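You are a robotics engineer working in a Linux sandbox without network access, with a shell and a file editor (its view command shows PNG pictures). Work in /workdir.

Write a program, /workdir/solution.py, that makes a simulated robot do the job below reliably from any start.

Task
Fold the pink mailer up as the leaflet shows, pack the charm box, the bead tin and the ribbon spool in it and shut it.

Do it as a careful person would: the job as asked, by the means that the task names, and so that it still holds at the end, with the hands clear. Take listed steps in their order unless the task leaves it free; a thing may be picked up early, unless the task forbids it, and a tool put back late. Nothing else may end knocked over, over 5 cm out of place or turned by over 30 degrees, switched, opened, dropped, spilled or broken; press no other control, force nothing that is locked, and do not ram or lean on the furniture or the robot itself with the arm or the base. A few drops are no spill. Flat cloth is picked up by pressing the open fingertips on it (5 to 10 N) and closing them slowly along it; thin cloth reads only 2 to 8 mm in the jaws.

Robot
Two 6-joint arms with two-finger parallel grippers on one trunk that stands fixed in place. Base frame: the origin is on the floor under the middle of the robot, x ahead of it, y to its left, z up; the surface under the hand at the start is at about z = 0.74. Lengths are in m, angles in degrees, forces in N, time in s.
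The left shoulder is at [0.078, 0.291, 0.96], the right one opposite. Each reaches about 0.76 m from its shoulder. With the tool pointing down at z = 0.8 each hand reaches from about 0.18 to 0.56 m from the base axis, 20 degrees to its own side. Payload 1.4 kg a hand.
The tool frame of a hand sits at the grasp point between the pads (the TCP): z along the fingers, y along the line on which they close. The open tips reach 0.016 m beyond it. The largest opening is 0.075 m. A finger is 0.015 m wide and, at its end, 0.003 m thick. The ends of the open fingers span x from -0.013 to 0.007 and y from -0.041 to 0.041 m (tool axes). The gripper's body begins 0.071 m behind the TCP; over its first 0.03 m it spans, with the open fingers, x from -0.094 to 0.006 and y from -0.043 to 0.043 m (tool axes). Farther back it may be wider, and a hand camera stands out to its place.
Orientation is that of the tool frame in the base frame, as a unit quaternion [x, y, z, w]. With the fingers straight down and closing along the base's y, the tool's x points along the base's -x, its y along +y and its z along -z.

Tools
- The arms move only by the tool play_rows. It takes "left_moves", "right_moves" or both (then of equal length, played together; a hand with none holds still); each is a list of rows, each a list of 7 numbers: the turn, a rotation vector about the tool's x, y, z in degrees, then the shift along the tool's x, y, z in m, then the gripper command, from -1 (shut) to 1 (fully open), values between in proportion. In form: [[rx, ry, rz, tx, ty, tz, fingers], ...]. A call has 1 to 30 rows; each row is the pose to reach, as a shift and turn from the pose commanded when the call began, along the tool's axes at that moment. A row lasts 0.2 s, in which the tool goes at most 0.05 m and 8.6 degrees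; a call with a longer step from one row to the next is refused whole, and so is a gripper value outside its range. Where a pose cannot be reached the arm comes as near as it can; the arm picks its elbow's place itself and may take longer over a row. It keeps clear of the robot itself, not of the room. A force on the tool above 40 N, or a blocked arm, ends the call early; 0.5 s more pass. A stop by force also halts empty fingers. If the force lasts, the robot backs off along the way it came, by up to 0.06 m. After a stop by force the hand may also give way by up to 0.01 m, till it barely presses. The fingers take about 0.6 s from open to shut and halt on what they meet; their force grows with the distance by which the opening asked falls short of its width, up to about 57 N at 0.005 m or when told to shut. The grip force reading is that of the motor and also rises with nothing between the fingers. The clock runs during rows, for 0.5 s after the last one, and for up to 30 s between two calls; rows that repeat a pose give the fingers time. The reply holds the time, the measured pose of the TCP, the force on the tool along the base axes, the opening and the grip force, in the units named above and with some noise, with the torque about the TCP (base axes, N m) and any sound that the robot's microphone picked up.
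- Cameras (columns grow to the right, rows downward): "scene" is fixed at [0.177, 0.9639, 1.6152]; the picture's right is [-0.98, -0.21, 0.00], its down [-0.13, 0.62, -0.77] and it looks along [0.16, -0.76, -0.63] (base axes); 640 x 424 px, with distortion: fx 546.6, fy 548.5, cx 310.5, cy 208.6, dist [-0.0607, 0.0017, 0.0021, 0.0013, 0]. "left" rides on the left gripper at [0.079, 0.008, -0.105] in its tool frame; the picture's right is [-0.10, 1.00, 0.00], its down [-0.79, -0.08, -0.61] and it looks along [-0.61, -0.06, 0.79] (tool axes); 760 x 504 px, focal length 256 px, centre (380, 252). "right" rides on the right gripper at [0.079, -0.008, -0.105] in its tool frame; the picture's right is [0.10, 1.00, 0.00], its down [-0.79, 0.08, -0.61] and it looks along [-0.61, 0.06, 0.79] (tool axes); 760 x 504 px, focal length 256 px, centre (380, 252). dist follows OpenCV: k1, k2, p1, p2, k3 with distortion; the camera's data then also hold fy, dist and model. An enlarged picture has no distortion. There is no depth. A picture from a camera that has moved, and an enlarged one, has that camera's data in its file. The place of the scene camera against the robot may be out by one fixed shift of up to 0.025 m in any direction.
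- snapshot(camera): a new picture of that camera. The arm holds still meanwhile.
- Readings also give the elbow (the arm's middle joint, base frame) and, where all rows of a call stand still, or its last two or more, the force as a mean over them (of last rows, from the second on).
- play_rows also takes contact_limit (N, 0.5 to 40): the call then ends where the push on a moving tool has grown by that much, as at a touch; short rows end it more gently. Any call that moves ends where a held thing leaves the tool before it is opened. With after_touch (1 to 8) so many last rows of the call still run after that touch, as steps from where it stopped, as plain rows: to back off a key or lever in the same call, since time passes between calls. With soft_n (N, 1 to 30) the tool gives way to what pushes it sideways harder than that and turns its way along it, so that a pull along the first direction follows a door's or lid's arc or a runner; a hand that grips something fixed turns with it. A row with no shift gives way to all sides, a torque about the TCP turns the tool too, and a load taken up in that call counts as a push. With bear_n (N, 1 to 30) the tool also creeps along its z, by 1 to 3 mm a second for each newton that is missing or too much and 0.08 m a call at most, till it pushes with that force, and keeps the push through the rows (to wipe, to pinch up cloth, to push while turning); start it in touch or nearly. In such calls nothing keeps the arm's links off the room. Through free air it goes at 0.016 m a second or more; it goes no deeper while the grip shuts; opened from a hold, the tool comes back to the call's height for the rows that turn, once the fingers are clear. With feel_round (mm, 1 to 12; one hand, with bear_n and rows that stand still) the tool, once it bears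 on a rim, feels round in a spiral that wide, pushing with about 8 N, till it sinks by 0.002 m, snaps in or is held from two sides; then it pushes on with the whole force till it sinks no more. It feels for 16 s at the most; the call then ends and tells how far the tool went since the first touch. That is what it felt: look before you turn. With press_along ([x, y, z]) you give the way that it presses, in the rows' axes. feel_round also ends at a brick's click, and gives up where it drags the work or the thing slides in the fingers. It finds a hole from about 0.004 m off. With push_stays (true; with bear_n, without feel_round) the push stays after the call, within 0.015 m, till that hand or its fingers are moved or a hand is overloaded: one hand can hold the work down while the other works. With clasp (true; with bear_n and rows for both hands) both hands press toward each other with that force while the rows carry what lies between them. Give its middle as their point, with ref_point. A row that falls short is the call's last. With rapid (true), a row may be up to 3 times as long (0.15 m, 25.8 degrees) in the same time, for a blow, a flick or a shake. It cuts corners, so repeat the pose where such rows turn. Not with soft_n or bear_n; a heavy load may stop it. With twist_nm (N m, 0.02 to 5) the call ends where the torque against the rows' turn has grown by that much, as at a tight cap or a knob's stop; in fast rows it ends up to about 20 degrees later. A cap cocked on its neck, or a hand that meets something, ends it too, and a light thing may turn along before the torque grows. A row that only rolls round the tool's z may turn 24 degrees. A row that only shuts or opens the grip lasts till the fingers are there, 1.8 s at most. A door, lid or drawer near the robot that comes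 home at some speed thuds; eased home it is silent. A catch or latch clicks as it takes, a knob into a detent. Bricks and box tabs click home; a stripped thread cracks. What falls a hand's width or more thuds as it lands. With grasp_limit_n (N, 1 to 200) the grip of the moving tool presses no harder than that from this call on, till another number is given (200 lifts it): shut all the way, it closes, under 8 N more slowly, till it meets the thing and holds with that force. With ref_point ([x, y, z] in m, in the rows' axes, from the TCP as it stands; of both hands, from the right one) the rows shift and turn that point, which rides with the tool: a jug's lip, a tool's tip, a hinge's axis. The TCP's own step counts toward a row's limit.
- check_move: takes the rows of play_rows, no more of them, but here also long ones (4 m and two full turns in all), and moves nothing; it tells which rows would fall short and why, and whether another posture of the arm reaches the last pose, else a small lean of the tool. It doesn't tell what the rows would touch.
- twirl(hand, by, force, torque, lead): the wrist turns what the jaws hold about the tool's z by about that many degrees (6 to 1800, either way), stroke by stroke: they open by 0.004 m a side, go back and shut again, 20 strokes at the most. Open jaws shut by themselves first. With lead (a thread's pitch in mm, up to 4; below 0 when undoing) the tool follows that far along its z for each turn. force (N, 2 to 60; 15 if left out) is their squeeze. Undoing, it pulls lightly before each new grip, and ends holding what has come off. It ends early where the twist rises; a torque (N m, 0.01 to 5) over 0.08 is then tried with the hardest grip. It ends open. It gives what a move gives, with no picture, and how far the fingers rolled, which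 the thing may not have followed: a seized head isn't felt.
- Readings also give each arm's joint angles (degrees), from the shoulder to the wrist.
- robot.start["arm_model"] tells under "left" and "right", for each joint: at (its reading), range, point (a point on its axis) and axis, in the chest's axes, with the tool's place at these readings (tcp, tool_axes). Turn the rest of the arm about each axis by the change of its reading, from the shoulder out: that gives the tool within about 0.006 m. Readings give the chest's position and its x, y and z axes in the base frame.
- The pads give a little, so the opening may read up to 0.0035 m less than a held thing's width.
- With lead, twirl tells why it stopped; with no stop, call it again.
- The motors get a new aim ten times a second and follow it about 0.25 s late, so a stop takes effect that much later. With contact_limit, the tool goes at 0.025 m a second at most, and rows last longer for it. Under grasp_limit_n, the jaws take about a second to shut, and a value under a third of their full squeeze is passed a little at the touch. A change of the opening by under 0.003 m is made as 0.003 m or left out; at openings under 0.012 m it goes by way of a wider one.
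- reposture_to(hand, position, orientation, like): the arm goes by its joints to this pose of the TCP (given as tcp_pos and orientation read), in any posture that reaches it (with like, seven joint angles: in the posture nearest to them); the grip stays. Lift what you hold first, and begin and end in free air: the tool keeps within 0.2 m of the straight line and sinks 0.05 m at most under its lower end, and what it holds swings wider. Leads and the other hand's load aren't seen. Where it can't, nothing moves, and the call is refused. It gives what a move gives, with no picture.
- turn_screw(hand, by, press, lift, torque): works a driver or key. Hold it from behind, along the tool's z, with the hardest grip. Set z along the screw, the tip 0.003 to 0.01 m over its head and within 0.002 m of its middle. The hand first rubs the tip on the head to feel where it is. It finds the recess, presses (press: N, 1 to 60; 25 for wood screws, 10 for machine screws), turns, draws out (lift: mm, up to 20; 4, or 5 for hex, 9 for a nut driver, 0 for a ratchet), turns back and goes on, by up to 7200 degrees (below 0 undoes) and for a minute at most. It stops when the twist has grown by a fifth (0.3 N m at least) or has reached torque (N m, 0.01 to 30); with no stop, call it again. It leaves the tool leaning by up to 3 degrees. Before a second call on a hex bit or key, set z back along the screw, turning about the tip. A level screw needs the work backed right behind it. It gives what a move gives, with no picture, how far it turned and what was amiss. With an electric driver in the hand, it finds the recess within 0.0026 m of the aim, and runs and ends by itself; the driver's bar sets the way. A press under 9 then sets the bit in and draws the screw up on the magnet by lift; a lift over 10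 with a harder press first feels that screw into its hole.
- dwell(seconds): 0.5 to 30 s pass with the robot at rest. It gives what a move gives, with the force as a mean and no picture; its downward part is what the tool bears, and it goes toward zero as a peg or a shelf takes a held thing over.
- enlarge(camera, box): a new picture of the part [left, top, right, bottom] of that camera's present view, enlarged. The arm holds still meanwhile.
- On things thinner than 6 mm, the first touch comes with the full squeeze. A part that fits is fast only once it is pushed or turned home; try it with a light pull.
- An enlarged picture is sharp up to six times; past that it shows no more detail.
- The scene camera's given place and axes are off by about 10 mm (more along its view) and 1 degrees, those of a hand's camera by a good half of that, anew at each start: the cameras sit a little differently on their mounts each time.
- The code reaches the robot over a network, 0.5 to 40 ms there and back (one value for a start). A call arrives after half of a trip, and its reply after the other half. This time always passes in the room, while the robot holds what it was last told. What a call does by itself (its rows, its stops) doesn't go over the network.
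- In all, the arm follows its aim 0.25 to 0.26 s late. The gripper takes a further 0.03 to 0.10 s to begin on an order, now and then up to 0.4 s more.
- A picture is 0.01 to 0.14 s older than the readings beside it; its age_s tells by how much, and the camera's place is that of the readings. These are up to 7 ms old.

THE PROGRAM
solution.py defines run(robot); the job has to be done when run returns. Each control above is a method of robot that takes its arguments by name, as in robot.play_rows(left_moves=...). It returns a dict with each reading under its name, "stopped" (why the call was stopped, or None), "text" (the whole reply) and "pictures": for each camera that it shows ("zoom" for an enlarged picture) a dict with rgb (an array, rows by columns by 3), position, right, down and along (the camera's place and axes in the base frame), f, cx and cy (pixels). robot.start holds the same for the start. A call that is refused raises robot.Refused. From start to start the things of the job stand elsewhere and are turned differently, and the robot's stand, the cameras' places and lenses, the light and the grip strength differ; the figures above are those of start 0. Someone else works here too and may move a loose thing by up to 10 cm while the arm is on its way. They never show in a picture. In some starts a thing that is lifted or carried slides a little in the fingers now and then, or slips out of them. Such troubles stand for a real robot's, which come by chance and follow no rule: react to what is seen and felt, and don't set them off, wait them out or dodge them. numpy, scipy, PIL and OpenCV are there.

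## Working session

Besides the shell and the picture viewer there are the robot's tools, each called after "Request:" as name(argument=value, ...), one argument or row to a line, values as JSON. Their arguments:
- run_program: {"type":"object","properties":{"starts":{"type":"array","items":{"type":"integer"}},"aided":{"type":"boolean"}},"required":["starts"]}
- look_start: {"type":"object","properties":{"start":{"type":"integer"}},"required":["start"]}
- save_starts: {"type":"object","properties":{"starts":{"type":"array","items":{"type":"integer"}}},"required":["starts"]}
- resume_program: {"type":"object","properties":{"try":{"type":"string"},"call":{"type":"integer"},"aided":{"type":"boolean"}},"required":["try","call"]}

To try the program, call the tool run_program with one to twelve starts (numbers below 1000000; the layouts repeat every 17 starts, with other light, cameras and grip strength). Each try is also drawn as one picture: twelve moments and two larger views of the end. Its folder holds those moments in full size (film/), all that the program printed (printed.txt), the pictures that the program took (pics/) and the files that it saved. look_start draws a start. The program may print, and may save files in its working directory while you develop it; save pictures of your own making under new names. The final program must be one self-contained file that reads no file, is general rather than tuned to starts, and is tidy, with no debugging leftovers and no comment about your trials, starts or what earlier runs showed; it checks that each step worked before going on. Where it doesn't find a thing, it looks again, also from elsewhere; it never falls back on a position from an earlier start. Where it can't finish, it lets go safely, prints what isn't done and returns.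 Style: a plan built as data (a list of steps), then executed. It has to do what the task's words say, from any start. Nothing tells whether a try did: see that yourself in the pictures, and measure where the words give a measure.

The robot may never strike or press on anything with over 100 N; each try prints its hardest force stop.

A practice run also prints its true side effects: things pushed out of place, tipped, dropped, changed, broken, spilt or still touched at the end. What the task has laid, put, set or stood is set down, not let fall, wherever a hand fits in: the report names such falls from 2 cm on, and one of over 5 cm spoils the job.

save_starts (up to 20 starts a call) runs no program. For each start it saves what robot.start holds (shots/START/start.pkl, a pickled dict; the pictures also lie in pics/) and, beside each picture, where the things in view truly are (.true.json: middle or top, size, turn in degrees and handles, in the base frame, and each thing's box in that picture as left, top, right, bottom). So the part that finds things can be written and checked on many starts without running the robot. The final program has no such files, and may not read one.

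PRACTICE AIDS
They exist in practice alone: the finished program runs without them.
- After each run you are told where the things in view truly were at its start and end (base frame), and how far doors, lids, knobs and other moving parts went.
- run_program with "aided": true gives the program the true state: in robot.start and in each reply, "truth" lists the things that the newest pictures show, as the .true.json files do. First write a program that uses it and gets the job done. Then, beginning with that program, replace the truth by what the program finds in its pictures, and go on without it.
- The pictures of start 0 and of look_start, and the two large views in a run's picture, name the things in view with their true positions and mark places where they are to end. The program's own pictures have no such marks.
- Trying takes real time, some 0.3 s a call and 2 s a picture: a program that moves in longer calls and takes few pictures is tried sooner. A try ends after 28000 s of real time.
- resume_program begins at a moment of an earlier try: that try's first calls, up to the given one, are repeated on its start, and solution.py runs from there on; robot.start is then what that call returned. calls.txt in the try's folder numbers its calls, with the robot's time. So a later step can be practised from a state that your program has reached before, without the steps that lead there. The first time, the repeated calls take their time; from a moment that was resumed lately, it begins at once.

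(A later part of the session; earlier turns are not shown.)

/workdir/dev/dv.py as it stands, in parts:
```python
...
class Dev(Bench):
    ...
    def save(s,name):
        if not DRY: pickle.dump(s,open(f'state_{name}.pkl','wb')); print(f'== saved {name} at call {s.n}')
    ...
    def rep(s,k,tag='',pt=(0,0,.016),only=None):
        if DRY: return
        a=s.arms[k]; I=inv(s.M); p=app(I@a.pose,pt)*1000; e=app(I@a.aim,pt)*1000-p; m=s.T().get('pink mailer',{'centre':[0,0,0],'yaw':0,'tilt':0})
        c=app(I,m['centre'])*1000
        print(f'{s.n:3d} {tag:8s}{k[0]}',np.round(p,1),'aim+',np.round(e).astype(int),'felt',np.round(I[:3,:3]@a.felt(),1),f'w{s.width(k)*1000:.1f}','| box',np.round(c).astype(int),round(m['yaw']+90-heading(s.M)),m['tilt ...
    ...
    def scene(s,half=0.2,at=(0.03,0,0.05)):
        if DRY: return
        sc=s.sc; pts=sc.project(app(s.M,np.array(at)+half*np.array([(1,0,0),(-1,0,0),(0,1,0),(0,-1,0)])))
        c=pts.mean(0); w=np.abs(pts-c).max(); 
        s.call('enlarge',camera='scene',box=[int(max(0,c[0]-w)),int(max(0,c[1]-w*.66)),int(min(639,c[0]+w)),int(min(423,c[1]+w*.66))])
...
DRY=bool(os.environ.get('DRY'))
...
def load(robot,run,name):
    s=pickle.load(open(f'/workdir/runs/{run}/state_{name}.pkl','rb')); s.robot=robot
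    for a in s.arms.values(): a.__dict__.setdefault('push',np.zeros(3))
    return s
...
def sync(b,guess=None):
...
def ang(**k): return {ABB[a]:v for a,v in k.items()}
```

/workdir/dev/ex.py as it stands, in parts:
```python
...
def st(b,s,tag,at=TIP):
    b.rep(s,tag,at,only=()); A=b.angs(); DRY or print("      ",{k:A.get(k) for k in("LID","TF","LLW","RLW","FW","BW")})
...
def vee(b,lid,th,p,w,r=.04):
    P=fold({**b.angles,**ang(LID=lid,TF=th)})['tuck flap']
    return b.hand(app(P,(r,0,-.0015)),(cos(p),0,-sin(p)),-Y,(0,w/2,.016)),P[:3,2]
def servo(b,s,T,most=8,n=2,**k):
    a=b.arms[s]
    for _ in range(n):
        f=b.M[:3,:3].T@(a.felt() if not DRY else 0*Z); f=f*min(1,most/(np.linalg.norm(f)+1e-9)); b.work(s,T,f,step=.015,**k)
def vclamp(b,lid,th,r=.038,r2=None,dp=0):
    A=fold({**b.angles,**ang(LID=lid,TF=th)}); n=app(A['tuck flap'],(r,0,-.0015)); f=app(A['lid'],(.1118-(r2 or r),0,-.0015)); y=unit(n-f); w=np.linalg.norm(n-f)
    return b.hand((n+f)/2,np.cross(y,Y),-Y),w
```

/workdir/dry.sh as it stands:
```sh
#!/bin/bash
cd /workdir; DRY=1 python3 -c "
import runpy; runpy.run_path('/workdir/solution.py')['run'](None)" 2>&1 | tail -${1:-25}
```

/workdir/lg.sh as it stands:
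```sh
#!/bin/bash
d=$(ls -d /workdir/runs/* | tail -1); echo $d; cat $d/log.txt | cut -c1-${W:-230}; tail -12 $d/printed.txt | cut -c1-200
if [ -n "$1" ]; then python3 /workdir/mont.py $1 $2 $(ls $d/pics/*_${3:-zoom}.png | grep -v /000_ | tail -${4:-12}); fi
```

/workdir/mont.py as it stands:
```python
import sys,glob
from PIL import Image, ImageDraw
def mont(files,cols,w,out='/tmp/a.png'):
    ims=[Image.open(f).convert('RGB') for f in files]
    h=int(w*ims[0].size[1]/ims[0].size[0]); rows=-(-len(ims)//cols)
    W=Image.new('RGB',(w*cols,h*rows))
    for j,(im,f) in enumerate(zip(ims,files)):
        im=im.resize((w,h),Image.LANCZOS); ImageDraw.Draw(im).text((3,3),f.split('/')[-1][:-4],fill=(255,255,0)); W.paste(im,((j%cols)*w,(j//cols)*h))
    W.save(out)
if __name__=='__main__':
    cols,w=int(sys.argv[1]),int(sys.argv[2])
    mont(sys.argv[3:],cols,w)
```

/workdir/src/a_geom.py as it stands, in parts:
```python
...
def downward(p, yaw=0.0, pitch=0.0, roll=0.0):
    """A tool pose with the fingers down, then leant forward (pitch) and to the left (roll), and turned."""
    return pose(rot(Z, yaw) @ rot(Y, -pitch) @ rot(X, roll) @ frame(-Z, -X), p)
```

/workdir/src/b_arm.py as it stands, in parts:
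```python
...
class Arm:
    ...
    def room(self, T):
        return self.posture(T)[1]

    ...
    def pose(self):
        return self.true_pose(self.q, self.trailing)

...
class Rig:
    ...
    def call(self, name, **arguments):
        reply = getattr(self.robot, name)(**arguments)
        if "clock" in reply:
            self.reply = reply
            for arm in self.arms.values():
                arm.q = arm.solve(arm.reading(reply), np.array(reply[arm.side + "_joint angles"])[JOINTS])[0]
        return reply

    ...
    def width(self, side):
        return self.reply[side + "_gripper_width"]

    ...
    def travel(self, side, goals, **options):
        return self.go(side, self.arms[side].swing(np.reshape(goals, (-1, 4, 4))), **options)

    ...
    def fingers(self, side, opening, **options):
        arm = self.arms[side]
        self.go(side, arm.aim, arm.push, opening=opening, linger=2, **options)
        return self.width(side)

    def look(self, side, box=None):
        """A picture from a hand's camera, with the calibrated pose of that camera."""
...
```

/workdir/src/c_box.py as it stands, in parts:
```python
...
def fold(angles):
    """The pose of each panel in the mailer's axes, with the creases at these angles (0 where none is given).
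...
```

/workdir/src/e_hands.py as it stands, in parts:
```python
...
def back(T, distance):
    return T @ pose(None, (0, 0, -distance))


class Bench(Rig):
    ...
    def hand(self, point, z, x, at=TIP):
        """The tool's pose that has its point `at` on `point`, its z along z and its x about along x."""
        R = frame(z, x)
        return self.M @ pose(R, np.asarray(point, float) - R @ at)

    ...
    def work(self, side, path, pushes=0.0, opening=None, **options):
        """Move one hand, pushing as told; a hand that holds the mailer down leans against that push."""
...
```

Request:
resume_program(
  try="074_start3",
  call=617,
  aided=true,
)

```text
start 3: the program ran to its end; ended at 596 s after 30 calls; force stops 0; side effects: order box flap is still touched; order box left roll is still touched; picture: runs/075_start3/film.png
truly, at the start (base frame, m): pink mailer middle [0.344, -0.135, 0.741], turned -83.0 degrees; charm box middle [0.335, 0.172, 0.752], turned -99.0 degrees; pink mailer inside top [0.348, -0.134, 0.743], turned -83.0 degrees; bead tin middle [0.422, 0.152, 0.752], turned -113.0 degrees; ribbon spool middle [0.51, 0.132, 0.752], turned -88.0 degrees; pink mailer front wall middle [0.255, -0.146, 0.741], turned to 0.0 degrees (shut 90.0, open 0.0); order tray middle [0.422, 0.152, 0.744], turned -103.0 degrees; pink mailer left outer wall middle [0.329, -0.01, 0.741], turned to -0.0 degrees (shut 90.0, open 0.0); pink mailer left front ear middle [0.242, -0.03, 0.741], turned to -0.0 degrees (shut 90.0, open 0.0); pink mailer back wall middle [0.434, -0.123, 0.741], turned to -0.0 degrees (shut 90.0, open 0.0); pink mailer left inner wall middle [0.321, 0.058, 0.741], turned to 0.0 degrees (shut 90.0, open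 0.0); pink mailer right outer wall middle [0.36, -0.259, 0.741], turned to -0.0 degrees (shut 90.0, open 0.0); pink mailer right front ear middle [0.27, -0.261, 0.741], turned to -0.0 degrees (shut 90.0, open 0.0); pink mailer left wall top middle [0.325, 0.024, 0.741], turned to 0.0 degrees (shut 90.0, open 0.0); pink mailer left back ear middle [0.419, -0.008, 0.741], turned to 0.0 degrees (shut 90.0, open 0.0); pink mailer right back ear middle [0.447, -0.239, 0.741], turned to 0.0 degrees (shut 90.0, open 0.0)
truly, at the end (base frame, m): pink mailer middle [0.479, -0.062, 0.742], turned -91.0 degrees; charm box middle [0.335, 0.172, 0.752], turned -99.0 degrees; bead tin middle [0.422, 0.152, 0.752], turned -113.0 degrees; ribbon spool middle [0.51, 0.132, 0.752], turned -88.0 degrees; pink mailer tuck flap middle [0.447, -0.062, 0.865], turned to 107.3 degrees (shut 90.0, open 0.0); pink mailer lid middle [0.499, -0.063, 0.847], turned to 42.0 degrees (shut 90.0, open 0.0); pink mailer left front ear middle [0.448, 0.029, 0.772], turned to 89.6 degrees (shut 90.0, open 0.0); pink mailer left wall top middle [0.481, 0.028, 0.804], turned to 94.9 degrees (shut 90.0, open 0.0); pink mailer left lid wing middle [0.484, 0.021, 0.832], turned to 87.6 degrees (shut 90.0, open 0.0); pink mailer left inner wall middle [0.481, 0.024, 0.773], turned to 85.4 degrees (shut 90.0, open 0.0); pink mailer left outer wall middle [0.481, 0.031, 0.773], turned to 89.6 degrees (shut 90.0, open 0.0); pink mailer front wall middle [0.42, -0.061, 0.773], turned to 89.5 degrees (shut 90.0, open 0.0); pink mailer right lid wing middle [0.479, -0.145, 0.832], turned to 87.7 degrees (shut 90.0, open 0.0); pink mailer right wall top middle [0.476, -0.153, 0.805], turned to 81.2 degrees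 (shut 90.0, open 0.0); pink mailer back wall middle [0.538, -0.064, 0.773], turned to 90.1 degrees (shut 90.0, open 0.0); pink mailer right inner wall middle [0.477, -0.149, 0.775], turned to 98.1 degrees (shut 90.0, open 0.0)
truly, parts that move: pink mailer front wall turns from 90 (shut) to 0 (open) degrees: 0 at the start, 0 to 89.5 on the way, 89.5 at the end; pink mailer left outer wall turns from 90 (shut) to 0 (open) degrees: -0 at the start, -0 to 90.2 on the way, 89.6 at the end; pink mailer left front ear turns from 90 (shut) to 0 (open) degrees: -0 at the start, -0 to 89.7 on the way, 89.6 at the end; pink mailer back wall turns from 90 (shut) to 0 (open) degrees: -0 at the start, -0 to 90.1 on the way, 90.1 at the end; pink mailer left inner wall turns from 90 (shut) to 0 (open) degrees: 0 at the start, 0 to 97.8 on the way, 85.4 at the end; pink mailer right outer wall turns from 90 (shut) to 0 (open) degrees: -0 at the start, -0 to 89.6 on the way, 89.6 at the end; pink mailer right front ear turns from 90 (shut) to 0 (open) degrees: -0 at the start, -0 to 89.5 on the way, 89.5 at the end; pink mailer left wall top turns from 90 (shut) to 0 (open) degrees: 0 at the start, 0 to 94.9 on the way, 94.9 at the end
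```

```bash
cd /workdir; ./lg.sh 1 640
```

```text
/workdir/runs/075_start3
620 0       r [-19.1 2.7 194.6] aim+ [0 -3 -4] felt [0.4 -0.1 -0.8] w66.1 | box [4 6 1] 1 0 
       {'LID': 32.0, 'TF': 1.3, 'LLW': 86.3, 'RLW': 85.4, 'FW': 89.5, 'BW': None}
622 0       r [-30.2 -1.5 175] aim+ [-4 1 5] felt [-0.6 -0.1 1.1] w66.1 | box [4 6 1] 1 0 
       {'LID': 39.5, 'TF': 1.7, 'LLW': 87.6, 'RLW': 87.4, 'FW': 89.5, 'BW': None}
626 2       r [-42.1 -0.9 170.5] aim+ [-5 1 -2] felt [-1.8 0.1 0.5] w66.1 | box [4 6 1] 1 0 
       {'LID': 42.3, 'TF': 2.7, 'LLW': 88.5, 'RLW': 87.8, 'FW': 89.5, 'BW': None}
630 12      r [-50 -0.7 166.8] aim+ [-2 1 -5] felt [-2.1 0.1 -2.2] w65.8 | box [1 4 1] -1 0 
       {'LID': 42.6, 'TF': 9.0, 'LLW': 87.8, 'RLW': 87.8, 'FW': 89.5, 'BW': None}
634 25      r [-55 1.5 159.1] aim+ [-1 -2 -4] felt [-1.8 0.3 -7.9] w65.8 | box [1 4 2] -1 0 
       {'LID': 42.7, 'TF': 22.8, 'LLW': 87.8, 'RLW': 87.8, 'FW': 89.5, 'BW': None}
636 40      r [-57.2 -0 142.5] aim+ [-1 0 3] felt [-1.8 0.3 -7.4] w65.8 | box [1 4 2] -1 0 
       {'LID': 42.7, 'TF': 53.7, 'LLW': 87.8, 'RLW': 87.8, 'FW': 89.5, 'BW': None}
638 55      r [-60.4 -0 132.6] aim+ [2 0 3] felt [-1.6 0.1 -6.1] w65.8 | box [1 4 2] -1 0 
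       {'LID': 42.7, 'TF': 68.8, 'LLW': 87.8, 'RLW': 87.8, 'FW': 89.5, 'BW': None}
640 70      r [-66.2 0.1 119.5] aim+ [11 0 8] felt [-0.1 0.2 -4.3] w66.1 | box [1 4 1] -1 0 
       {'LID': 42.7, 'TF': 81.8, 'LLW': 87.8, 'RLW': 87.8, 'FW': 89.5, 'BW': None}
642 85      r [-62.9 -2.2 112.9] aim+ [12 2 6] felt [1.6 0.5 -3] w66.1 | box [1 4 1] -1 0 
       {'LID': 42.7, 'TF': 89.4, 'LLW': 87.9, 'RLW': 87.8, 'FW': 89.5, 'BW': None}
646 100     r [-45.5 2.3 108.6] aim+ [2 -2 4] felt [3.6 1 -1.7] w66.4 | box [2 5 2] 0 0 
       {'LID': 42.0, 'TF': 107.3, 'LLW': 87.6, 'RLW': 87.7, 'FW': 89.5, 'BW': None}
646 prop    l [-34.1 63.8 57.6] aim+ [5 2 8] felt [-1.2 0.3 -10.2] w0.0 | box [2 5 2] 0 0 
== saved folded at call 646
(array([[-0.0110856, -0.987899, 0.154701, 0.456608],
       [-0.999939, 0.0109522, -0.00171506, -0.0667691],
       [0, -0.15471, -0.98796, 0.868723],
       [0, 0, 0, 1]]), np.float64(0.04864592862553645)) [[1.03813e-17 -0.98796 0.15471 -0.0203561]
 [-1 1.18666e-17 -1.51274e-18 0]
 [0 -0.15471 -0.98796 0.128723]
 [0 0 0 1]]
```

```bash
cd /workdir; cat > solution.py <<'E'
import sys,time; sys.path.insert(0,'/workdir/dev')
from ex import *
@guarded
def run(robot):
    b=load(robot,'075_start3','folded'); b.call('dwell',seconds=0.5); sync(b,ang(LID=42)); s='right'; a=b.arms[s]
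    for w,f in ((.058,3),(.052,2)):
        T,_=vee(b,43,104,83,w,.038); b.work(s,T,(f,0,-1.5),opening=w,step=.015); st(b,s,f'w{w}',(0,w/2,.016))
    T,w=vclamp(b,43,106); a.contact=TIP; b.holder=None; b.work(s,T,(0,0,-1.5),opening=w,step=.015,linger=2); st(b,s,'clamp')
    b.go('left',b.arms['left'].pose); b.go('left',[pose(None,b.vec((-.012,.03,.012)))@b.arms['left'].aim,pose(None,b.vec((-.03,.09,.04)))@b.arms['left'].aim],step=.015); st(b,s,'noprop'); b.save('clamped')
    for lid in (49,55,61,66,70):
        T,w=vclamp(b,lid,107); servo(b,s,T,most=4,n=1); st(b,s,f'{lid}')
    b.save('in'); b.scene()
    b.go(s,a.aim,opening=.062,linger=2); st(b,s,'open'); b.go(s,back(a.aim,.06)); st(b,s,'free'); sync(b); b.save('inserted')
    def at(l): return b.hand(app(fold({**b.angles,'lid':l})['lid'],(.095,0,-.0015)),(.35,0,-1),-X)
    b.travel(s,at(50),opening=0); 
    for l in (66,74,82,88,91,92):
        servo(b,s,at(l),most=12,n=1); st(b,s,f'press{l}')
    b.work(s,at(92),-12*Z,linger=2); st(b,s,'hard'); b.work(s,[at(90),at(60)]); st(b,s,'free'); b.call('dwell',seconds=10); st(b,s,'later'); b.save('shut'); b.scene()
E
./dry.sh
```

```text
(no output)
```

Request:
resume_program(
  try="075_start3",
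  call=646,
  aided=true,
)

```text
start 3: the program ran to its end; ended at 633 s after 46 calls; force stops 0; side effects: none; picture: runs/076_start3/film.png
truly, at the start (base frame, m): pink mailer middle [0.344, -0.135, 0.741], turned -83.0 degrees; charm box middle [0.335, 0.172, 0.752], turned -99.0 degrees; pink mailer inside top [0.348, -0.134, 0.743], turned -83.0 degrees; bead tin middle [0.422, 0.152, 0.752], turned -113.0 degrees; ribbon spool middle [0.51, 0.132, 0.752], turned -88.0 degrees; pink mailer front wall middle [0.255, -0.146, 0.741], turned to 0.0 degrees (shut 90.0, open 0.0); order tray middle [0.422, 0.152, 0.744], turned -103.0 degrees; pink mailer left outer wall middle [0.329, -0.01, 0.741], turned to -0.0 degrees (shut 90.0, open 0.0); pink mailer left front ear middle [0.242, -0.03, 0.741], turned to -0.0 degrees (shut 90.0, open 0.0); pink mailer back wall middle [0.434, -0.123, 0.741], turned to -0.0 degrees (shut 90.0, open 0.0); pink mailer left inner wall middle [0.321, 0.058, 0.741], turned to 0.0 degrees (shut 90.0, open 0.0); pink mailer right outer wall middle [0.36, -0.259, 0.741], turned to -0.0 degrees (shut 90.0, open 0.0); pink mailer right front ear middle [0.27, -0.261, 0.741], turned to -0.0 degrees (shut 90.0, open 0.0); pink mailer left wall top middle [0.325, 0.024, 0.741], turned to 0.0 degrees (shut 90.0, open 0.0); pink mailer left back ear middle [0.419, -0.008, 0.741], turned to 0.0 degrees (shut 90.0, open 0.0); pink mailer right back ear middle [0.447, -0.239, 0.741], turned to 0.0 degrees (shut 90.0, open 0.0)
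truly, at the end (base frame, m): pink mailer middle [0.487, -0.064, 0.741], turned -92.0 degrees; charm box middle [0.335, 0.172, 0.752], turned -99.0 degrees; bead tin middle [0.422, 0.152, 0.752], turned -113.0 degrees; ribbon spool middle [0.51, 0.132, 0.752], turned -88.0 degrees; pink mailer lid middle [0.487, -0.064, 0.802], turned to 91.1 degrees (shut 90.0, open 0.0); pink mailer left front ear middle [0.456, 0.027, 0.772], turned to 89.5 degrees (shut 90.0, open 0.0); pink mailer left wall top middle [0.49, 0.026, 0.804], turned to 94.0 degrees (shut 90.0, open 0.0); pink mailer left outer wall middle [0.49, 0.029, 0.773], turned to 89.6 degrees (shut 90.0, open 0.0); pink mailer left lid wing middle [0.49, 0.018, 0.779], turned to 89.0 degrees (shut 90.0, open 0.0); pink mailer left inner wall middle [0.489, 0.022, 0.773], turned to 85.4 degrees (shut 90.0, open 0.0); pink mailer tuck flap middle [0.43, -0.063, 0.772], turned to 88.5 degrees (shut 90.0, open 0.0); pink mailer front wall middle [0.427, -0.062, 0.773], turned to 89.2 degrees (shut 90.0, open 0.0); pink mailer right wall top middle [0.484, -0.154, 0.805], turned to 81.2 degrees (shut 90.0, open 0.0); order tray middle [0.422, 0.152, 0.744], turned -103.0 degrees; pink mailer right lid wing middle [0.485, -0.147, 0.779], turned to 89.0 degrees (shut 90.0, open 0.0); pink mailer back wall middle [0.545, -0.066, 0.773], turned to 91.2 degrees (shut 90.0, open 0.0)
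truly, parts that move: pink mailer front wall turns from 90 (shut) to 0 (open) degrees: 0 at the start, 0 to 89.5 on the way, 89.2 at the end; pink mailer left outer wall turns from 90 (shut) to 0 (open) degrees: -0 at the start, -0 to 90.2 on the way, 89.6 at the end; pink mailer left front ear turns from 90 (shut) to 0 (open) degrees: -0 at the start, -0 to 89.7 on the way, 89.5 at the end; pink mailer back wall turns from 90 (shut) to 0 (open) degrees: -0 at the start, -0 to 91.2 on the way, 91.2 at the end; pink mailer left inner wall turns from 90 (shut) to 0 (open) degrees: 0 at the start, 0 to 92.3 on the way, 85.4 at the end; pink mailer right outer wall turns from 90 (shut) to 0 (open) degrees: -0 at the start, -0 to -0 on the way, -0 at the end; pink mailer right front ear turns from 90 (shut) to 0 (open) degrees: -0 at the start, -0 to 89.5 on the way, 89.5 at the end; pink mailer left wall top turns from 90 (shut) to 0 (open) degrees: 0 at the start, 0 to 94.9 on the way, 94 at the end
```

```bash
cd /workdir; ./lg.sh 2 640
```

```text
/workdir/runs/076_start3
649 w0.058  r [-37.1 2.3 114.3] aim+ [-2 -2 1] felt [2.8 -0 -1.9] w58.5 | box [4 7 1] 1 0 
       {'LID': 38.1, 'TF': 110.1, 'LLW': 86.7, 'RLW': 87.2, 'FW': 89.5, 'BW': 89.9}
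651 w0.052  r [-33.5 1.3 114.1] aim+ [-6 -1 1] felt [1.2 -0.3 -0.9] w51.8 | box [4 7 1] 1 0 
       {'LID': 37.5, 'TF': 113.8, 'LLW': 86.5, 'RLW': 87.1, 'FW': 89.5, 'BW': 89.8}
653 clamp   r [-10.3 3.4 117.1] aim+ [-4 -4 0] felt [-0.6 -0.3 -1.5] w48.4 | box [4 7 1] 1 0 
       {'LID': 38.3, 'TF': 115.6, 'LLW': 86.8, 'RLW': 87.2, 'FW': 89.5, 'BW': 90.1}
    ! 657 stopped in row 5 (right hand): the held thing left the tool; the commanded pose is now the measured one
657 noprop  r [-11.9 3.6 117.1] aim+ [-3 -4 0] felt [-0.4 -0.4 -1.4] w48.2 | box [4 7 1] 1 0 
       {'LID': 39.0, 'TF': 114.9, 'LLW': 87.0, 'RLW': 87.3, 'FW': 89.5, 'BW': 90.2}
== saved clamped at call 657
    ! 659 stopped in row 2 (right hand): the held thing left the tool; the commanded pose is now the measured one
659 49      r [-16.7 0.3 115.3] aim+ [0 0 0] felt [0 0 0] w48.2 | box [5 4 1] 0 0 
       {'LID': 42.5, 'TF': 111.7, 'LLW': 87.6, 'RLW': 87.7, 'FW': 89.5, 'BW': 90.2}
661 55      r [-20.3 0.1 107.9] aim+ [-3 0 -7] felt [1.1 0.2 -2.6] w48.2 | box [6 5 1] 0 0 
       {'LID': 47.9, 'TF': 111.1, 'LLW': 88.0, 'RLW': 88.0, 'FW': 89.5, 'BW': 90.3}
663 61      r [-22.5 -0.2 95] aim+ [-4 0 -3] felt [0.7 0.3 -2.6] w48.2 | box [11 5 1] 0 0 
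       {'LID': 57.4, 'TF': 108.3, 'LLW': 88.2, 'RLW': 88.2, 'FW': 89.5, 'BW': 90.5}
665 66      r [-25.7 -0.1 86.7] aim+ [-3 0 -3] felt [-0.3 0.2 -1.4] w48.2 | box [11 5 1] 0 0 
       {'LID': 62.5, 'TF': 107.6, 'LLW': 88.4, 'RLW': 88.4, 'FW': 89.5, 'BW': 90.7}
667 70      r [-27.8 0 81.4] aim+ [-2 0 -3] felt [0.1 0.4 -1.6] w48.2 | box [11 5 1] 0 0 
       {'LID': 65.9, 'TF': 107.4, 'LLW': 88.5, 'RLW': 88.5, 'FW': 89.5, 'BW': 91.2}
== saved in at call 667
670 open    r [-28.7 -1 80.1] aim+ [-1 1 -2] felt [-0.3 -0.1 0.2] w62.2 | box [13 5 1] 0 0 
       {'LID': 64.8, 'TF': 104.3, 'LLW': 88.4, 'RLW': 88.4, 'FW': 89.4, 'BW': None}
672 free    r [-62.9 -1.4 126.5] aim+ [0 1 1] felt [-0.6 -0.2 0.8] w62.2 | box [13 5 1] 0 0 
       {'LID': 64.8, 'TF': 104.3, 'LLW': 88.4, 'RLW': 88.4, 'FW': 89.4, 'BW': None}
== saved inserted at call 672
676 press66 r [-24.3 -2.6 105.1] aim+ [-3 3 -1] felt [-0.1 -0.1 0] w0.0 | box [4 6 1] 0 0 
       {'LID': 65.5, 'TF': 104.1, 'LLW': 88.4, 'RLW': 88.5, 'FW': 89.4, 'BW': 91.1}
678 press74 r [-26.3 -1.9 100.9] aim+ [-6 2 -9] felt [0.1 0.6 -2.8] w0.0 | box [4 6 1] 0 0 
       {'LID': 67.6, 'TF': 103.7, 'LLW': 88.5, 'RLW': 88.5, 'FW': 89.4, 'BW': None}
680 press82 r [-31.8 -2.2 82.3] aim+ [-3 2 -3] felt [-0.3 0.7 -2.9] w0.0 | box [4 6 2] 0 0 
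       {'LID': 79.1, 'TF': 98.7, 'LLW': 88.7, 'RLW': 88.8, 'FW': 89.4, 'BW': None}
682 press88 r [-33.8 -1.6 69] aim+ [-2 1 0] felt [-0.7 0.6 -2.3] w0.0 | box [3 7 1] 0 0 
       {'LID': 87.2, 'TF': 92.4, 'LLW': 88.9, 'RLW': 88.9, 'FW': 89.2, 'BW': None}
684 press91 r [-34.1 -1.4 65.7] aim+ [-2 1 -1] felt [-0.8 0.7 -2.5] w0.0 | box [3 7 1] 0 0 
       {'LID': 89.2, 'TF': 90.5, 'LLW': 89.0, 'RLW': 89.0, 'FW': 89.1, 'BW': None}
686 press92 r [-34.7 -1.2 62.7] aim+ [-2 1 0] felt [-1.5 0.3 -1.2] w0.0 | box [3 7 1] 0 0 
       {'LID': 91.1, 'TF': 88.5, 'LLW': 89.0, 'RLW': 89.0, 'FW': 89.2, 'BW': None}
688 hard    r [-35.4 -2 60.5] aim+ [-1 2 2] felt [-0.6 -0.2 -10.6] w0.0 | box [3 7 1] 0 0 
       {'LID': 91.1, 'TF': 88.5, 'LLW': 89.0, 'RLW': 89.0, 'FW': 89.2, 'BW': None}
690 free    r [-23 0.5 110.6] aim+ [0 -1 3] felt [-0.6 -0.2 1.2] w0.0 | box [3 7 1] 0 0 
       {'LID': 91.1, 'TF': 88.5, 'LLW': 89.0, 'RLW': 89.0, 'FW': 89.2, 'BW': 91.2}
691 later   r [-22.5 0.4 112.3] aim+ [0 -1 1] felt [-0.3 -0 0.5] w0.0 | box [3 7 1] 0 0 
       {'LID': 91.1, 'TF': 88.5, 'LLW': 89.0, 'RLW': 89.0, 'FW': 89.2, 'BW': 91.2}
== saved shut at call 691
```

View /workdir/runs/076_start3/film.png

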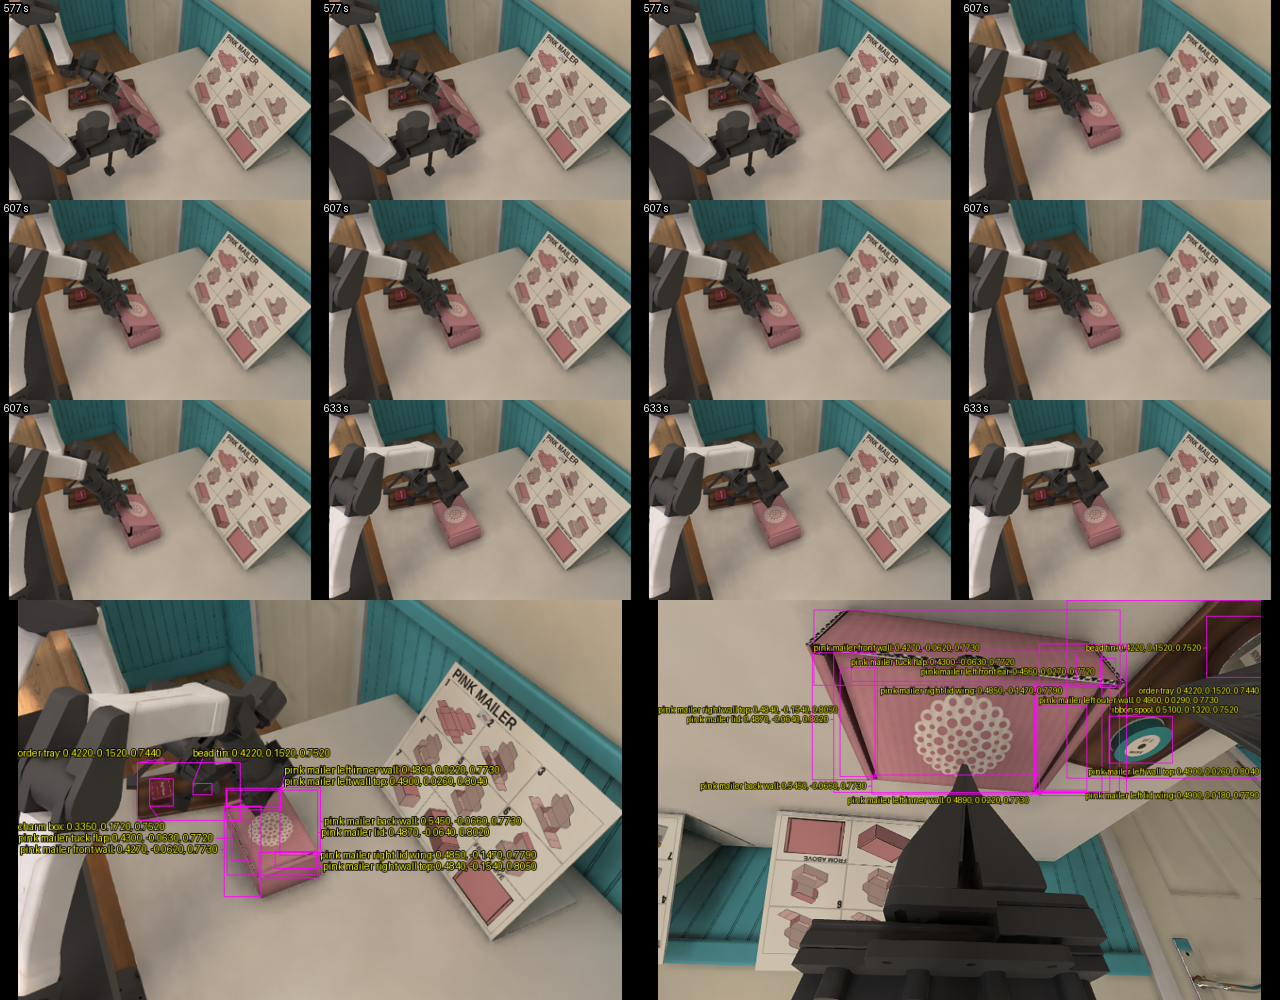

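```bash
cd /workdir; python3 - <<'E'
import json,glob,numpy as np
for i in range(17):
    T={}
    for f in glob.glob(f'shots/{i}/pics/*.true.json'):
        d=json.load(open(f)); d=d if isinstance(d,list) else d.get('things',d)
        for t in d: T[t['name']]=t
    o=[]
    for n in ('order tray','charm box','bead tin','ribbon spool'):
        t=T.get(n); o.append('-' if not t else f"{t['centre'][0]:.3f},{t['centre'][1]:.3f},{t['yaw']:.0f}"+('' if n=='order tray' else f" {t['size'][0]*1000:.0f}x{t['size'][1]*1000:.0f}x{t['size'][2]*1000:.0f}"))
    t=T.get('order tray'); e=''
    if t:
        a=np.radians(t['yaw']); R=np.array([[np.cos(a),-np.sin(a)],[np.sin(a),np.cos(a)]]); C=np.array([(x,y) for x in(-.06,.06) for y in(-.145,.145)])@R.T+t['centre'][:2]; C=C[np.argsort(C[:,1])[:2]]; e=np.round(C,3).tolist()
    print(i,' | '.join(o),e,[n for n in T if not n.startswith(('pink','order tray','charm','bead','ribbon'))])
E
```

```text
0 0.372,0.225,-85 | 0.282,0.217,-81 56x44x17 | 0.372,0.225,-95 48x48x17 | 0.461,0.233,-70 50x50x17 [[0.233, 0.153], [0.522, 0.178]] []
1 0.466,0.110,-85 | 0.377,0.102,-81 56x44x17 | 0.466,0.110,-95 48x48x17 | 0.556,0.118,-70 50x50x17 [[0.327, 0.038], [0.616, 0.063]] []
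2 - | 0.464,0.179,81 56x44x17 | 0.376,0.199,67 48x48x17 | 0.289,0.220,92 50x50x17  []
3 0.422,0.152,-103 | 0.335,0.172,-99 56x44x17 | 0.422,0.152,-113 48x48x17 | 0.510,0.132,-88 50x50x17 [[0.55, 0.061], [0.267, 0.126]] []
4 - | 0.458,0.046,-83 56x44x17 | 0.548,0.051,-97 48x48x17 | 0.638,0.056,-72 50x50x17  []
5 - | 0.601,0.130,104 56x44x17 | 0.512,0.115,90 48x48x17 | 0.423,0.099,115 50x50x17  []
6 0.340,0.211,-96 | 0.251,0.220,-92 56x44x17 | 0.340,0.211,-106 48x48x17 | 0.430,0.202,-81 50x50x17 [[0.478, 0.136], [0.19, 0.166]] []
7 0.392,0.172,-84 | 0.302,0.163,-80 56x44x17 | 0.392,0.172,-94 48x48x17 | 0.481,0.182,-69 50x50x17 [[0.254, 0.097], [0.542, 0.127]] []
8 0.445,0.246,-94 | 0.355,0.253,-90 56x44x17 | 0.445,0.246,-104 48x48x17 | 0.535,0.240,-79 50x50x17 [[0.585, 0.176], [0.296, 0.196]] []
9 0.356,0.168,-105 | 0.269,0.191,-101 56x44x17 | 0.356,0.168,-115 48x48x17 | 0.443,0.145,-90 50x50x17 [[0.481, 0.073], [0.2, 0.148]] []
10 0.363,0.201,83 | 0.452,0.190,87 56x44x17 | 0.363,0.201,73 48x48x17 | 0.274,0.212,98 50x50x17 [[0.5, 0.124], [0.212, 0.159]] []
11 0.464,0.154,-102 | 0.376,0.172,-98 56x44x17 | 0.464,0.154,-112 48x48x17 | 0.552,0.136,-87 50x50x17 [[0.593, 0.065], [0.31, 0.125]] []
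12 - | 0.369,0.165,-85 56x44x17 | 0.459,0.166,-99 48x48x17 | 0.549,0.167,-74 50x50x17  []
13 0.337,0.195,-89 | 0.247,0.194,-85 56x44x17 | 0.337,0.195,-99 48x48x17 | 0.427,0.196,-74 50x50x17 [[0.193, 0.132], [0.483, 0.138]] []
14 - | 0.271,0.158,-84 56x44x17 | 0.360,0.162,-98 48x48x17 | 0.450,0.165,-73 50x50x17  []
15 - | 0.353,0.071,-70 56x44x17 | 0.440,0.096,-84 48x48x17 | 0.526,0.121,-59 50x50x17  []
16 0.355,0.154,-87 | 0.266,0.150,-83 56x44x17 | 0.355,0.154,-97 48x48x17 | 0.445,0.158,-72 50x50x17 [[0.213, 0.086], [0.503, 0.102]] []
```

```bash
cd /workdir; for r in 039 045 048 051 063 064 069; do echo == $r; tail -n +5 runs/${r}_start3/solution.py; done
```

```text
== 039
    b=load(robot,'037_start3','rheld'); b.call('dwell',seconds=0.5); M=sync(b); b.holder='right',22
    n=-X; w=.05; E=np.array([-.1208,.055,0]); l=18; W=lambda *a,**k:b.work('left',*a,**k)
    zt=lambda t:(-Z*cos(t)-n*sin(t))*cos(l)-Y*sin(l); at=(.0,np.sign(frame(zt(6),Y)[:,1]@n)*w/2,.016)
    H=lambda p,t=6:b.hand(p,zt(t),Y,at)
    arc=lambda a,r,v:np.array([.059-r*cos(a),v,r*sin(a)])
    for N,A,tt in ((7.5,58,0.3),):
        W([H(E+.015*n+.1*Z,15),H(E+.007*n+.006*Z)],linger=1,opening=w)
        W([H(E+.006*n)]*2,[0*Z,-2*Z],step=.01)
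        W(H(E),-3*n-2*Z,step=.01)
        W(H(E),-N*n-4*Z); b.rep('left','edge',at)
        As=np.linspace(0,A,7)[1:]
        W([H(arc(a,.178,E[1]),6+tt*a) for a in As],[rot(Y,a)@(-N*n+2*min(a/16,1)*Z) for a in As],step=.025); b.rep('left',f'N{N}',at)
        W([H(arc(A*.5,.179,E[1]),12),H(arc(A*.5,.2,E[1]),12)],[rot(Y,A*.5)@(-N*n*.4),0*Z],step=.015); b.rep('left','free',at)
        if b.angs()['BW']>6: break
    else: return
    b.save('pried')
    zl,xl=(.6,-.35,-.72),(-.28,1,0); S=lambda p:b.hand(p,zl,xl); v=.06
    W([S((-.128,v,.085)),S((-.118,v,.048))],opening=0,linger=1); W(S((-.09,v,.03)),step=.015); b.rep('left','under')
    b.unhold('right',.03); b.rep('left','rest')
    b.hold('right',(.025,-.03,.003),(.05,.15,-1),(-.4,-.9,0),24); b.rep('right','floor'); b.rep('left','floor'); b.scene()
    for a in (60,90,120,150,170,178):
        P=fold({'front wall':a})['front wall']
        W(S(app(P,(.043,-v,-.0055))),4.5*P[:3,2],step=.012); b.rep('left',f'fw{a}')
    W(S(app(P,(.043,-v,-.0055))),9*P[:3,2],linger=2); b.rep('left',f'press'); b.scene(); b.save('fwflat')
    for a in (150,120,90,70):
        P=fold({'front wall':a})['front wall']
        W(S(app(P,(.043,-v,-.0065)))); b.rep('left',f'fw{a}')
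    b.save('fwdone')
== 045
    b=load(robot,'039_start3','pried'); b.call('dwell',seconds=0.5); b.angles={}
    W=lambda *a,**k:b.work('left',*a,**k)
    b.go('right',b.hand((.105,-.015,.003),(-.25,.28,-.93),(-.1,-1,0)),-22*Z,step=.015); b.rep('right','pivot')
    zl,xl=np.array((.6,-.35,-.72)),(-.28,1,0); S=lambda p,k=0:b.hand(p,zl+k*(np.array((.86,-.4,-.31))-zl),xl); v=.06
    W([S((-.13,.12,.09)),S((-.135,.125,.025))],opening=0,linger=1); W([S((-.105,.11,.016)),S((-.098,v,.016))],step=.015); b.rep('left','under')
    def tip(a):
        P=fold(ang(TIP=a,BW=a))['front wall']; k=np.clip((a-16)/30,0,1)
        return S(app(P,(.043,-v,-.024+.019*k)),k),P[:3,2]
    As=np.arange(16,104,2.); T,D=zip(*map(tip,As))
    b.follow('left',T,D,1,most=5,stride=.03,trace=lambda i,f:b.rep('left',f'{As[i]:.0f} {f:.1f}'))
    b.call('dwell',seconds=2); b.rep('left','top')
    W([T[i] for i in (-1,-10,-20,-30)]); W([pose(None,b.vec((-.03,.04,0)))@T[-30],pose(None,b.vec((-.05,.12,.12)))@T[-30]]); b.rep('left','back')
    b.unhold('right',.16); sync(b,ang(TIP=40,BW=40)); b.rep('right','free'); b.go('left',downward((.27,.17,.97))); b.save('tipped'); b.scene()
    G=grip(.033,-.055,-28,-1); M0=b.M; M1=on_table(.39,-.12,-65); t=b.angles['tipped']
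    T=b.place('front wall')@G; b.travel('right',[downward((.36,-.2,.97),-30),pose(None,.02*Z)@back(T,.06)])
    b.pinch('right','front wall',G); b.rep('right','pinch')
    st=[(between(M0,M1,k),ang(TIP=t*(1-k),FW=(t+20)*k)) for k in(.25,.5,.75,1)]
    b.go('right',[b.place('front wall',A,M)@G for M,A in st],np.outer((0,1,2,3),-Z),step=.02); b.M=M1; b.angles['tipped']=0; b.rep('right','down')
    F=lambda a:b.place('front wall',ang(FW=a))@G
    b.go('right',[F(80),F(100)],-4*Z); b.rep('right','100')
    b.go('right',[F(120),F(140)],-7*Z); b.rep('right','140')
    b.go('right',F(148),-9*Z); b.rep('right','148'); b.call('dwell',seconds=10); b.rep('right','held'); b.scene()
    b.go('right',[F(125),F(105),F(86)],-2*Z); b.let_go('right',.07); b.rep('right','free'); sync(b,ang(FW=85)); b.save('fw')
    G2=grip(.08,-.065,33,1); T=b.place('lid')@G2
    b.travel('right',[downward((.36,-.2,.97),-30),back(T,.07)],opening=.04)
    GH=grip(.032,-.06,0,-1); b.pinch('left','front wall',GH,.06); b.go('left',b.place('front wall',ang(FW=80))@GH,-10*Z); b.holder='left',10; sync(b); b.rep('left','hold')
    b.pinch('right','lid',G2,.07); b.rep('right','lid'); b.save('lidpinch')
    L=lambda a:b.place('lid',ang(BW=a,LID=min(0,100-a)))@G2
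    for a,f in((55,(-3,0,-1)),(70,(-3,0,-2)),(85,(-3,0,-3)),(100,(-3,0,-5)),(115,(-3,0,-8)),(130,(-2,0,-10)),(146,(-1,0,-14))):
        b.work('right',L(a),f); b.rep('right',f'{a}')
    b.call('dwell',seconds=10); b.rep('right','held'); b.scene()
    b.work('right',[b.place('lid',ang(BW=a,LID=l))@G2 for a,l in((120,-30),(100,-22),(86,-18))]); b.rep('right','back')
    b.angles.update(ang(BW=86,LID=-18)); b.let_go('right',.08); b.rep('right','free'); b.scene(); b.save('bw')
== 048
    b=load(robot,'045_start3','bw'); b.call('dwell',seconds=0.5)
    b.let_go('left',.05); park(b,'left'); sync(b); b.rep('left','start')
    b.travel('right',downward((.33,-.12,1.0),-60))
    reposition(b,[on_table(.39,-.19,-55),on_table(.385,-.22,-25),on_table(.368,-.22,0)]); 
    holder(b,'right'); sync(b); b.rep('right','hold'); b.save('rhold')
    ear(b,'LBE'); ear(b,'LFE'); b.scene(); park(b,'left')
    b.let_go('right',.07); park(b,'right'); sync(b); holder(b,'left'); sync(b); b.rep('left','hold'); b.save('lhold')
    ear(b,'RBE'); ear(b,'RFE'); b.scene(); b.save('ears')
    raise_side(b,'right'); b.scene(); b.save('raised')
== 051
@guarded
def run(robot):
    b=load(robot,'048_start3','rhold'); b.call('dwell',seconds=0.5); sync(b)
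    carry(b,[on_table(.358,-.195,0)]); swap(b,'left'); b.save('lhold')
    ear(b,'RBE'); ear(b,'RFE'); swap(b,'right'); b.save('rhold')
    ear(b,'LBE'); ear(b,'LFE'); b.save('ears'); raise_back(b,'left'); b.save('backup')
    raise_side(b,'left'); b.save('raised'); sync(b)
    roll_side(b,'left'); b.save('rolled')
== 063
    b=load(robot,'051_start3','backup'); b.call('dwell',seconds=0.5); sync(b); s='right'
    b.go(s,b.place('front wall',ang(FW=91))@b.G,-8*Z); b.rep(s,'fw91')
    lid_holder(b); b.let_go(s,.07); b.holder='left',8; park(b,s); sync(b); b.rep(s,'free'); b.save('lidheld')
    raise_side2(b,s); sync(b); b.save('raised')
    roll2(b,s); b.save('rolled'); b.call('dwell',seconds=1); b.rep(s,'dwell')
    b.go(s,b.arms[s].aim); b.fingers(s,.045); b.rep(s,'opened'); b.go(s,pose(None,.06*Z)@b.arms[s].aim); b.rep(s,'free'); b.look(s)
== 064
    b=load(robot,'063_start3','lidheld'); b.call('dwell',seconds=0.5); sync(b); s='right'
    raise_side2(b,s); sync(b); b.save('raised')
    roll2(b,s); b.save('rolled'); b.call('dwell',seconds=1); b.rep(s,'dwell')
    b.go(s,b.arms[s].aim); b.fingers(s,.045); b.rep(s,'opened'); b.go(s,pose(None,.06*Z)@b.arms[s].aim); b.rep(s,'free'); b.look(s)
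== 069
    b=load(robot,'065_start3','w12'); b.call('dwell',seconds=0.5); s='right'
    P=lambda z,w:side_pose(b,s,(.0015-w/2,z),0,0,22,0)[0]
    b.fingers(s,.009); b.call('dwell',seconds=1); b.go(s,P(.014,.009),-5*Z,step=.01,linger=2); wall_holder(b,s); sync(b)
    b.let_go('left',.1); park(b,'left'); sync(b); b.rep(s,'parked'); b.save('right_done')
    s='left'
    raise_side3(b,s); sync(b); b.save('raised')
    roll3(b,s); b.save('rolled');  b.arms[s].opening=.034; latch(b,s); leave(b,s); sync(b); b.save('left_done'); park(b,s); b.scene()
```

```bash
cd /workdir; cat >> dev/ex.py <<'E'
ITEMS={'charm box':(.056,-.022,-.022),'bead tin':(.048,.036,-.002),'ribbon spool':(.05,.054,.048)}
def pack(b,name):
    s='left'; a=b.arms[s]; w,v0,v1=ITEMS[name]
    b.travel(s,downward((.42,.17,.90),-20),opening=.075); b.look(s)
    t=b.T()[name] if not DRY else {'centre':[.42,.15,.752],'yaw':-99}; c=np.array(t['centre']); br=np.degrees(np.arctan2(*(c[:2]-a.points[0,:2])[::-1]))
    yaw=(t['yaw']+90+90)%180-90 if name=='charm box' else br
    I=pose(rot(Z,yaw),(c[0],c[1],.744))
    for lean in range(0,50,5):
        R=downward((0,0,0),0,lean)[:3,:3]; G=pose(R,np.array([0,0,.007])-R@TIP)
        if a.room(pose(None,.05*Z)@I@G)>10: break
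    print(name,'lean',lean)
    b.travel(s,pose(None,.06*Z)@I@G); b.look(s); b.go(s,I@G,step=.02,linger=1); b.rep(s,'at',only=())
    print('   width',b.fingers(s,0,grasp_limit_n=15),b.reply.get('left_finger_force')); b.call('dwell',seconds=.5); print('   width',b.width(s),b.reply.get('left_finger_force'),b.T().get(name))
    P=lambda v,z:b.M@pose(rot(Z,-90),(.003,v,.003+z))@G
    b.go(s,pose(None,.08*Z)@I@G); b.travel(s,P(v0,.08)); b.look(s); print('   over',b.width(s),b.T().get(name))
    b.go(s,P(v0,.02),step=.02); b.go(s,[P(v0,.004),P(v1,.004)],step=.01,linger=1); b.rep(s,'slid',only=()); b.go(s,P(v1,-.001),-1.5*Z,step=.01,linger=1); b.rep(s,'down',only=())
    b.go(s,a.pose); b.fingers(s,w+.008); b.go(s,P(v1,.09),step=.025); b.look(s); b.rep(s,'free',only=())
    for n in ITEMS:
        t=b.T().get(n)
        if t: print('     ',n,np.round(app(inv(b.M),t['centre'])*1000),t['yaw'],t['tilt'])
E
cat > solution.py <<'E'
import sys,time; sys.path.insert(0,'/workdir/dev')
from ex import *
@guarded
def run(robot):
    b=load(robot,'070_start3','carried'); b.call('dwell',seconds=0.5); s='right'
    b.go(s,b.arms[s].aim); b.fingers(s,.03); b.go(s,pose(None,b.vec((-.03,0,.07)))@b.arms[s].aim); b.holder=None; b.travel(s,downward((.3,-.35,.97),30)); sync(b)
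    for n in ITEMS: pack(b,n)
    b.save('packed')
E
./dry.sh
```

```text
charm box lean 0
   width 0.0395 0.0
   width 0.0395 0.0 {'name': 'charm box', 'centre': [0.335, 0.172, 0.752], 'size': [0.056, 0.044, 0.017], 'yaw': -99.0, 'tilt': 0, 'foot_top_z': [0.744, 0.761]}
CRASH Trouble('the left hand cannot reach [0.36 -0.09 0.846]') [('solution.py', 7), ('ex.py', 176), ('b_arm.py', 214), ('b_arm.py', 211), ('b_arm.py', 170), ('b_arm.py', 157)]
```

Request:
resume_program(
  try="070_start3",
  call=569,
  aided=true,
)

```text
start 3: the program ran to its end; ended at 550 s after 22 calls; force stops 0; side effects: order charm is still touched; picture: runs/077_start3/film.png
truly, at the start (base frame, m): pink mailer middle [0.344, -0.135, 0.741], turned -83.0 degrees; charm box middle [0.335, 0.172, 0.752], turned -99.0 degrees; pink mailer inside top [0.348, -0.134, 0.743], turned -83.0 degrees; bead tin middle [0.422, 0.152, 0.752], turned -113.0 degrees; ribbon spool middle [0.51, 0.132, 0.752], turned -88.0 degrees; pink mailer front wall middle [0.255, -0.146, 0.741], turned to 0.0 degrees (shut 90.0, open 0.0); order tray middle [0.422, 0.152, 0.744], turned -103.0 degrees; pink mailer left outer wall middle [0.329, -0.01, 0.741], turned to -0.0 degrees (shut 90.0, open 0.0); pink mailer left front ear middle [0.242, -0.03, 0.741], turned to -0.0 degrees (shut 90.0, open 0.0); pink mailer back wall middle [0.434, -0.123, 0.741], turned to -0.0 degrees (shut 90.0, open 0.0); pink mailer left inner wall middle [0.321, 0.058, 0.741], turned to 0.0 degrees (shut 90.0, open 0.0); pink mailer right outer wall middle [0.36, -0.259, 0.741], turned to -0.0 degrees (shut 90.0, open 0.0); pink mailer right front ear middle [0.27, -0.261, 0.741], turned to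 -0.0 degrees (shut 90.0, open 0.0); pink mailer left wall top middle [0.325, 0.024, 0.741], turned to 0.0 degrees (shut 90.0, open 0.0); pink mailer left back ear middle [0.419, -0.008, 0.741], turned to 0.0 degrees (shut 90.0, open 0.0); pink mailer right back ear middle [0.447, -0.239, 0.741], turned to 0.0 degrees (shut 90.0, open 0.0)
truly, at the end (base frame, m): pink mailer middle [0.361, -0.063, 0.741], turned -89.0 degrees; charm box middle [0.339, 0.176, 0.836], turned -98.0 degrees; pink mailer inside top [0.365, -0.063, 0.743], turned -89.0 degrees; bead tin middle [0.422, 0.152, 0.752], turned -113.0 degrees; ribbon spool middle [0.51, 0.132, 0.752], turned -88.0 degrees; order tray middle [0.422, 0.152, 0.744], turned -103.0 degrees; pink mailer left wall top middle [0.36, 0.028, 0.805], turned to 80.7 degrees (shut 90.0, open 0.0); pink mailer left outer wall middle [0.36, 0.031, 0.773], turned to 89.6 degrees (shut 90.0, open 0.0); pink mailer left lid wing middle [0.438, 0.043, 0.859], turned to 1.2 degrees (shut 90.0, open 0.0); pink mailer left inner wall middle [0.36, 0.024, 0.775], turned to 98.6 degrees (shut 90.0, open 0.0); pink mailer right lid wing middle [0.44, -0.167, 0.859], turned to 0.1 degrees (shut 90.0, open 0.0); pink mailer front wall middle [0.302, -0.063, 0.773], turned to 89.2 degrees (shut 90.0, open 0.0); pink mailer lid middle [0.439, -0.062, 0.859], turned to -20.1 degrees (shut 90.0, open 0.0); pink mailer right wall top middle [0.362, -0.153, 0.805], turned to 79.3 degrees (shut 90.0, open 0.0); pink mailer back wall middle [0.42, -0.062, 0.773], turned to 90.4 degrees (shut 90.0, open 0.0); pink mailer right outer wall middle [0.362, -0.156, 0.773], turned to 89.7 degrees (shut 90.0, open 0.0)
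truly, parts that move: pink mailer front wall turns from 90 (shut) to 0 (open) degrees: 0 at the start, 0 to 89.2 on the way, 89.2 at the end; pink mailer left outer wall turns from 90 (shut) to 0 (open) degrees: -0 at the start, -0 to 89.6 on the way, 89.6 at the end; pink mailer left front ear turns from 90 (shut) to 0 (open) degrees: -0 at the start, -0 to 89.5 on the way, 89.5 at the end; pink mailer back wall turns from 90 (shut) to 0 (open) degrees: -0 at the start, -0 to 91.1 on the way, 90.4 at the end; pink mailer left inner wall turns from 90 (shut) to 0 (open) degrees: 0 at the start, 0 to 98.6 on the way, 98.6 at the end; pink mailer right outer wall turns from 90 (shut) to 0 (open) degrees: -0 at the start, -0 to 90.4 on the way, 89.7 at the end; pink mailer right front ear turns from 90 (shut) to 0 (open) degrees: -0 at the start, -0 to 90 on the way, 89.8 at the end; pink mailer left wall top turns from 90 (shut) to 0 (open) degrees: 0 at the start, 0 to 80.7 on the way, 80.7 at the end
```

```bash
cd /workdir; W=200 ./lg.sh 4 420 left 12
```

```text
/workdir/runs/077_start3
charm box lean 0
586 at      l [-24 239.5 10.1] aim+ [2 0 1] felt [0.1 0.5 1.5] w74.5 | box [4 4 1] 1 0 
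   width 0.0599 0.1
   width 0.0546 12.6 {'name': 'charm box', 'centre': [0.335, 0.178, 0.753], 'size': [0.056, 0.044, 0.017], 'yaw': -98.0, 'tilt': 0, 'foot_top_z': [0.744, 0.761]}
CRASH Trouble('the left hand cannot reach [0.36 -0.089 0.846]') [('solution.py', 7), ('ex.py', 176), ('b_arm.py', 214), ('b_arm.py', 211), ('b_arm.py', 170), ('b_arm.py', 157)]
```

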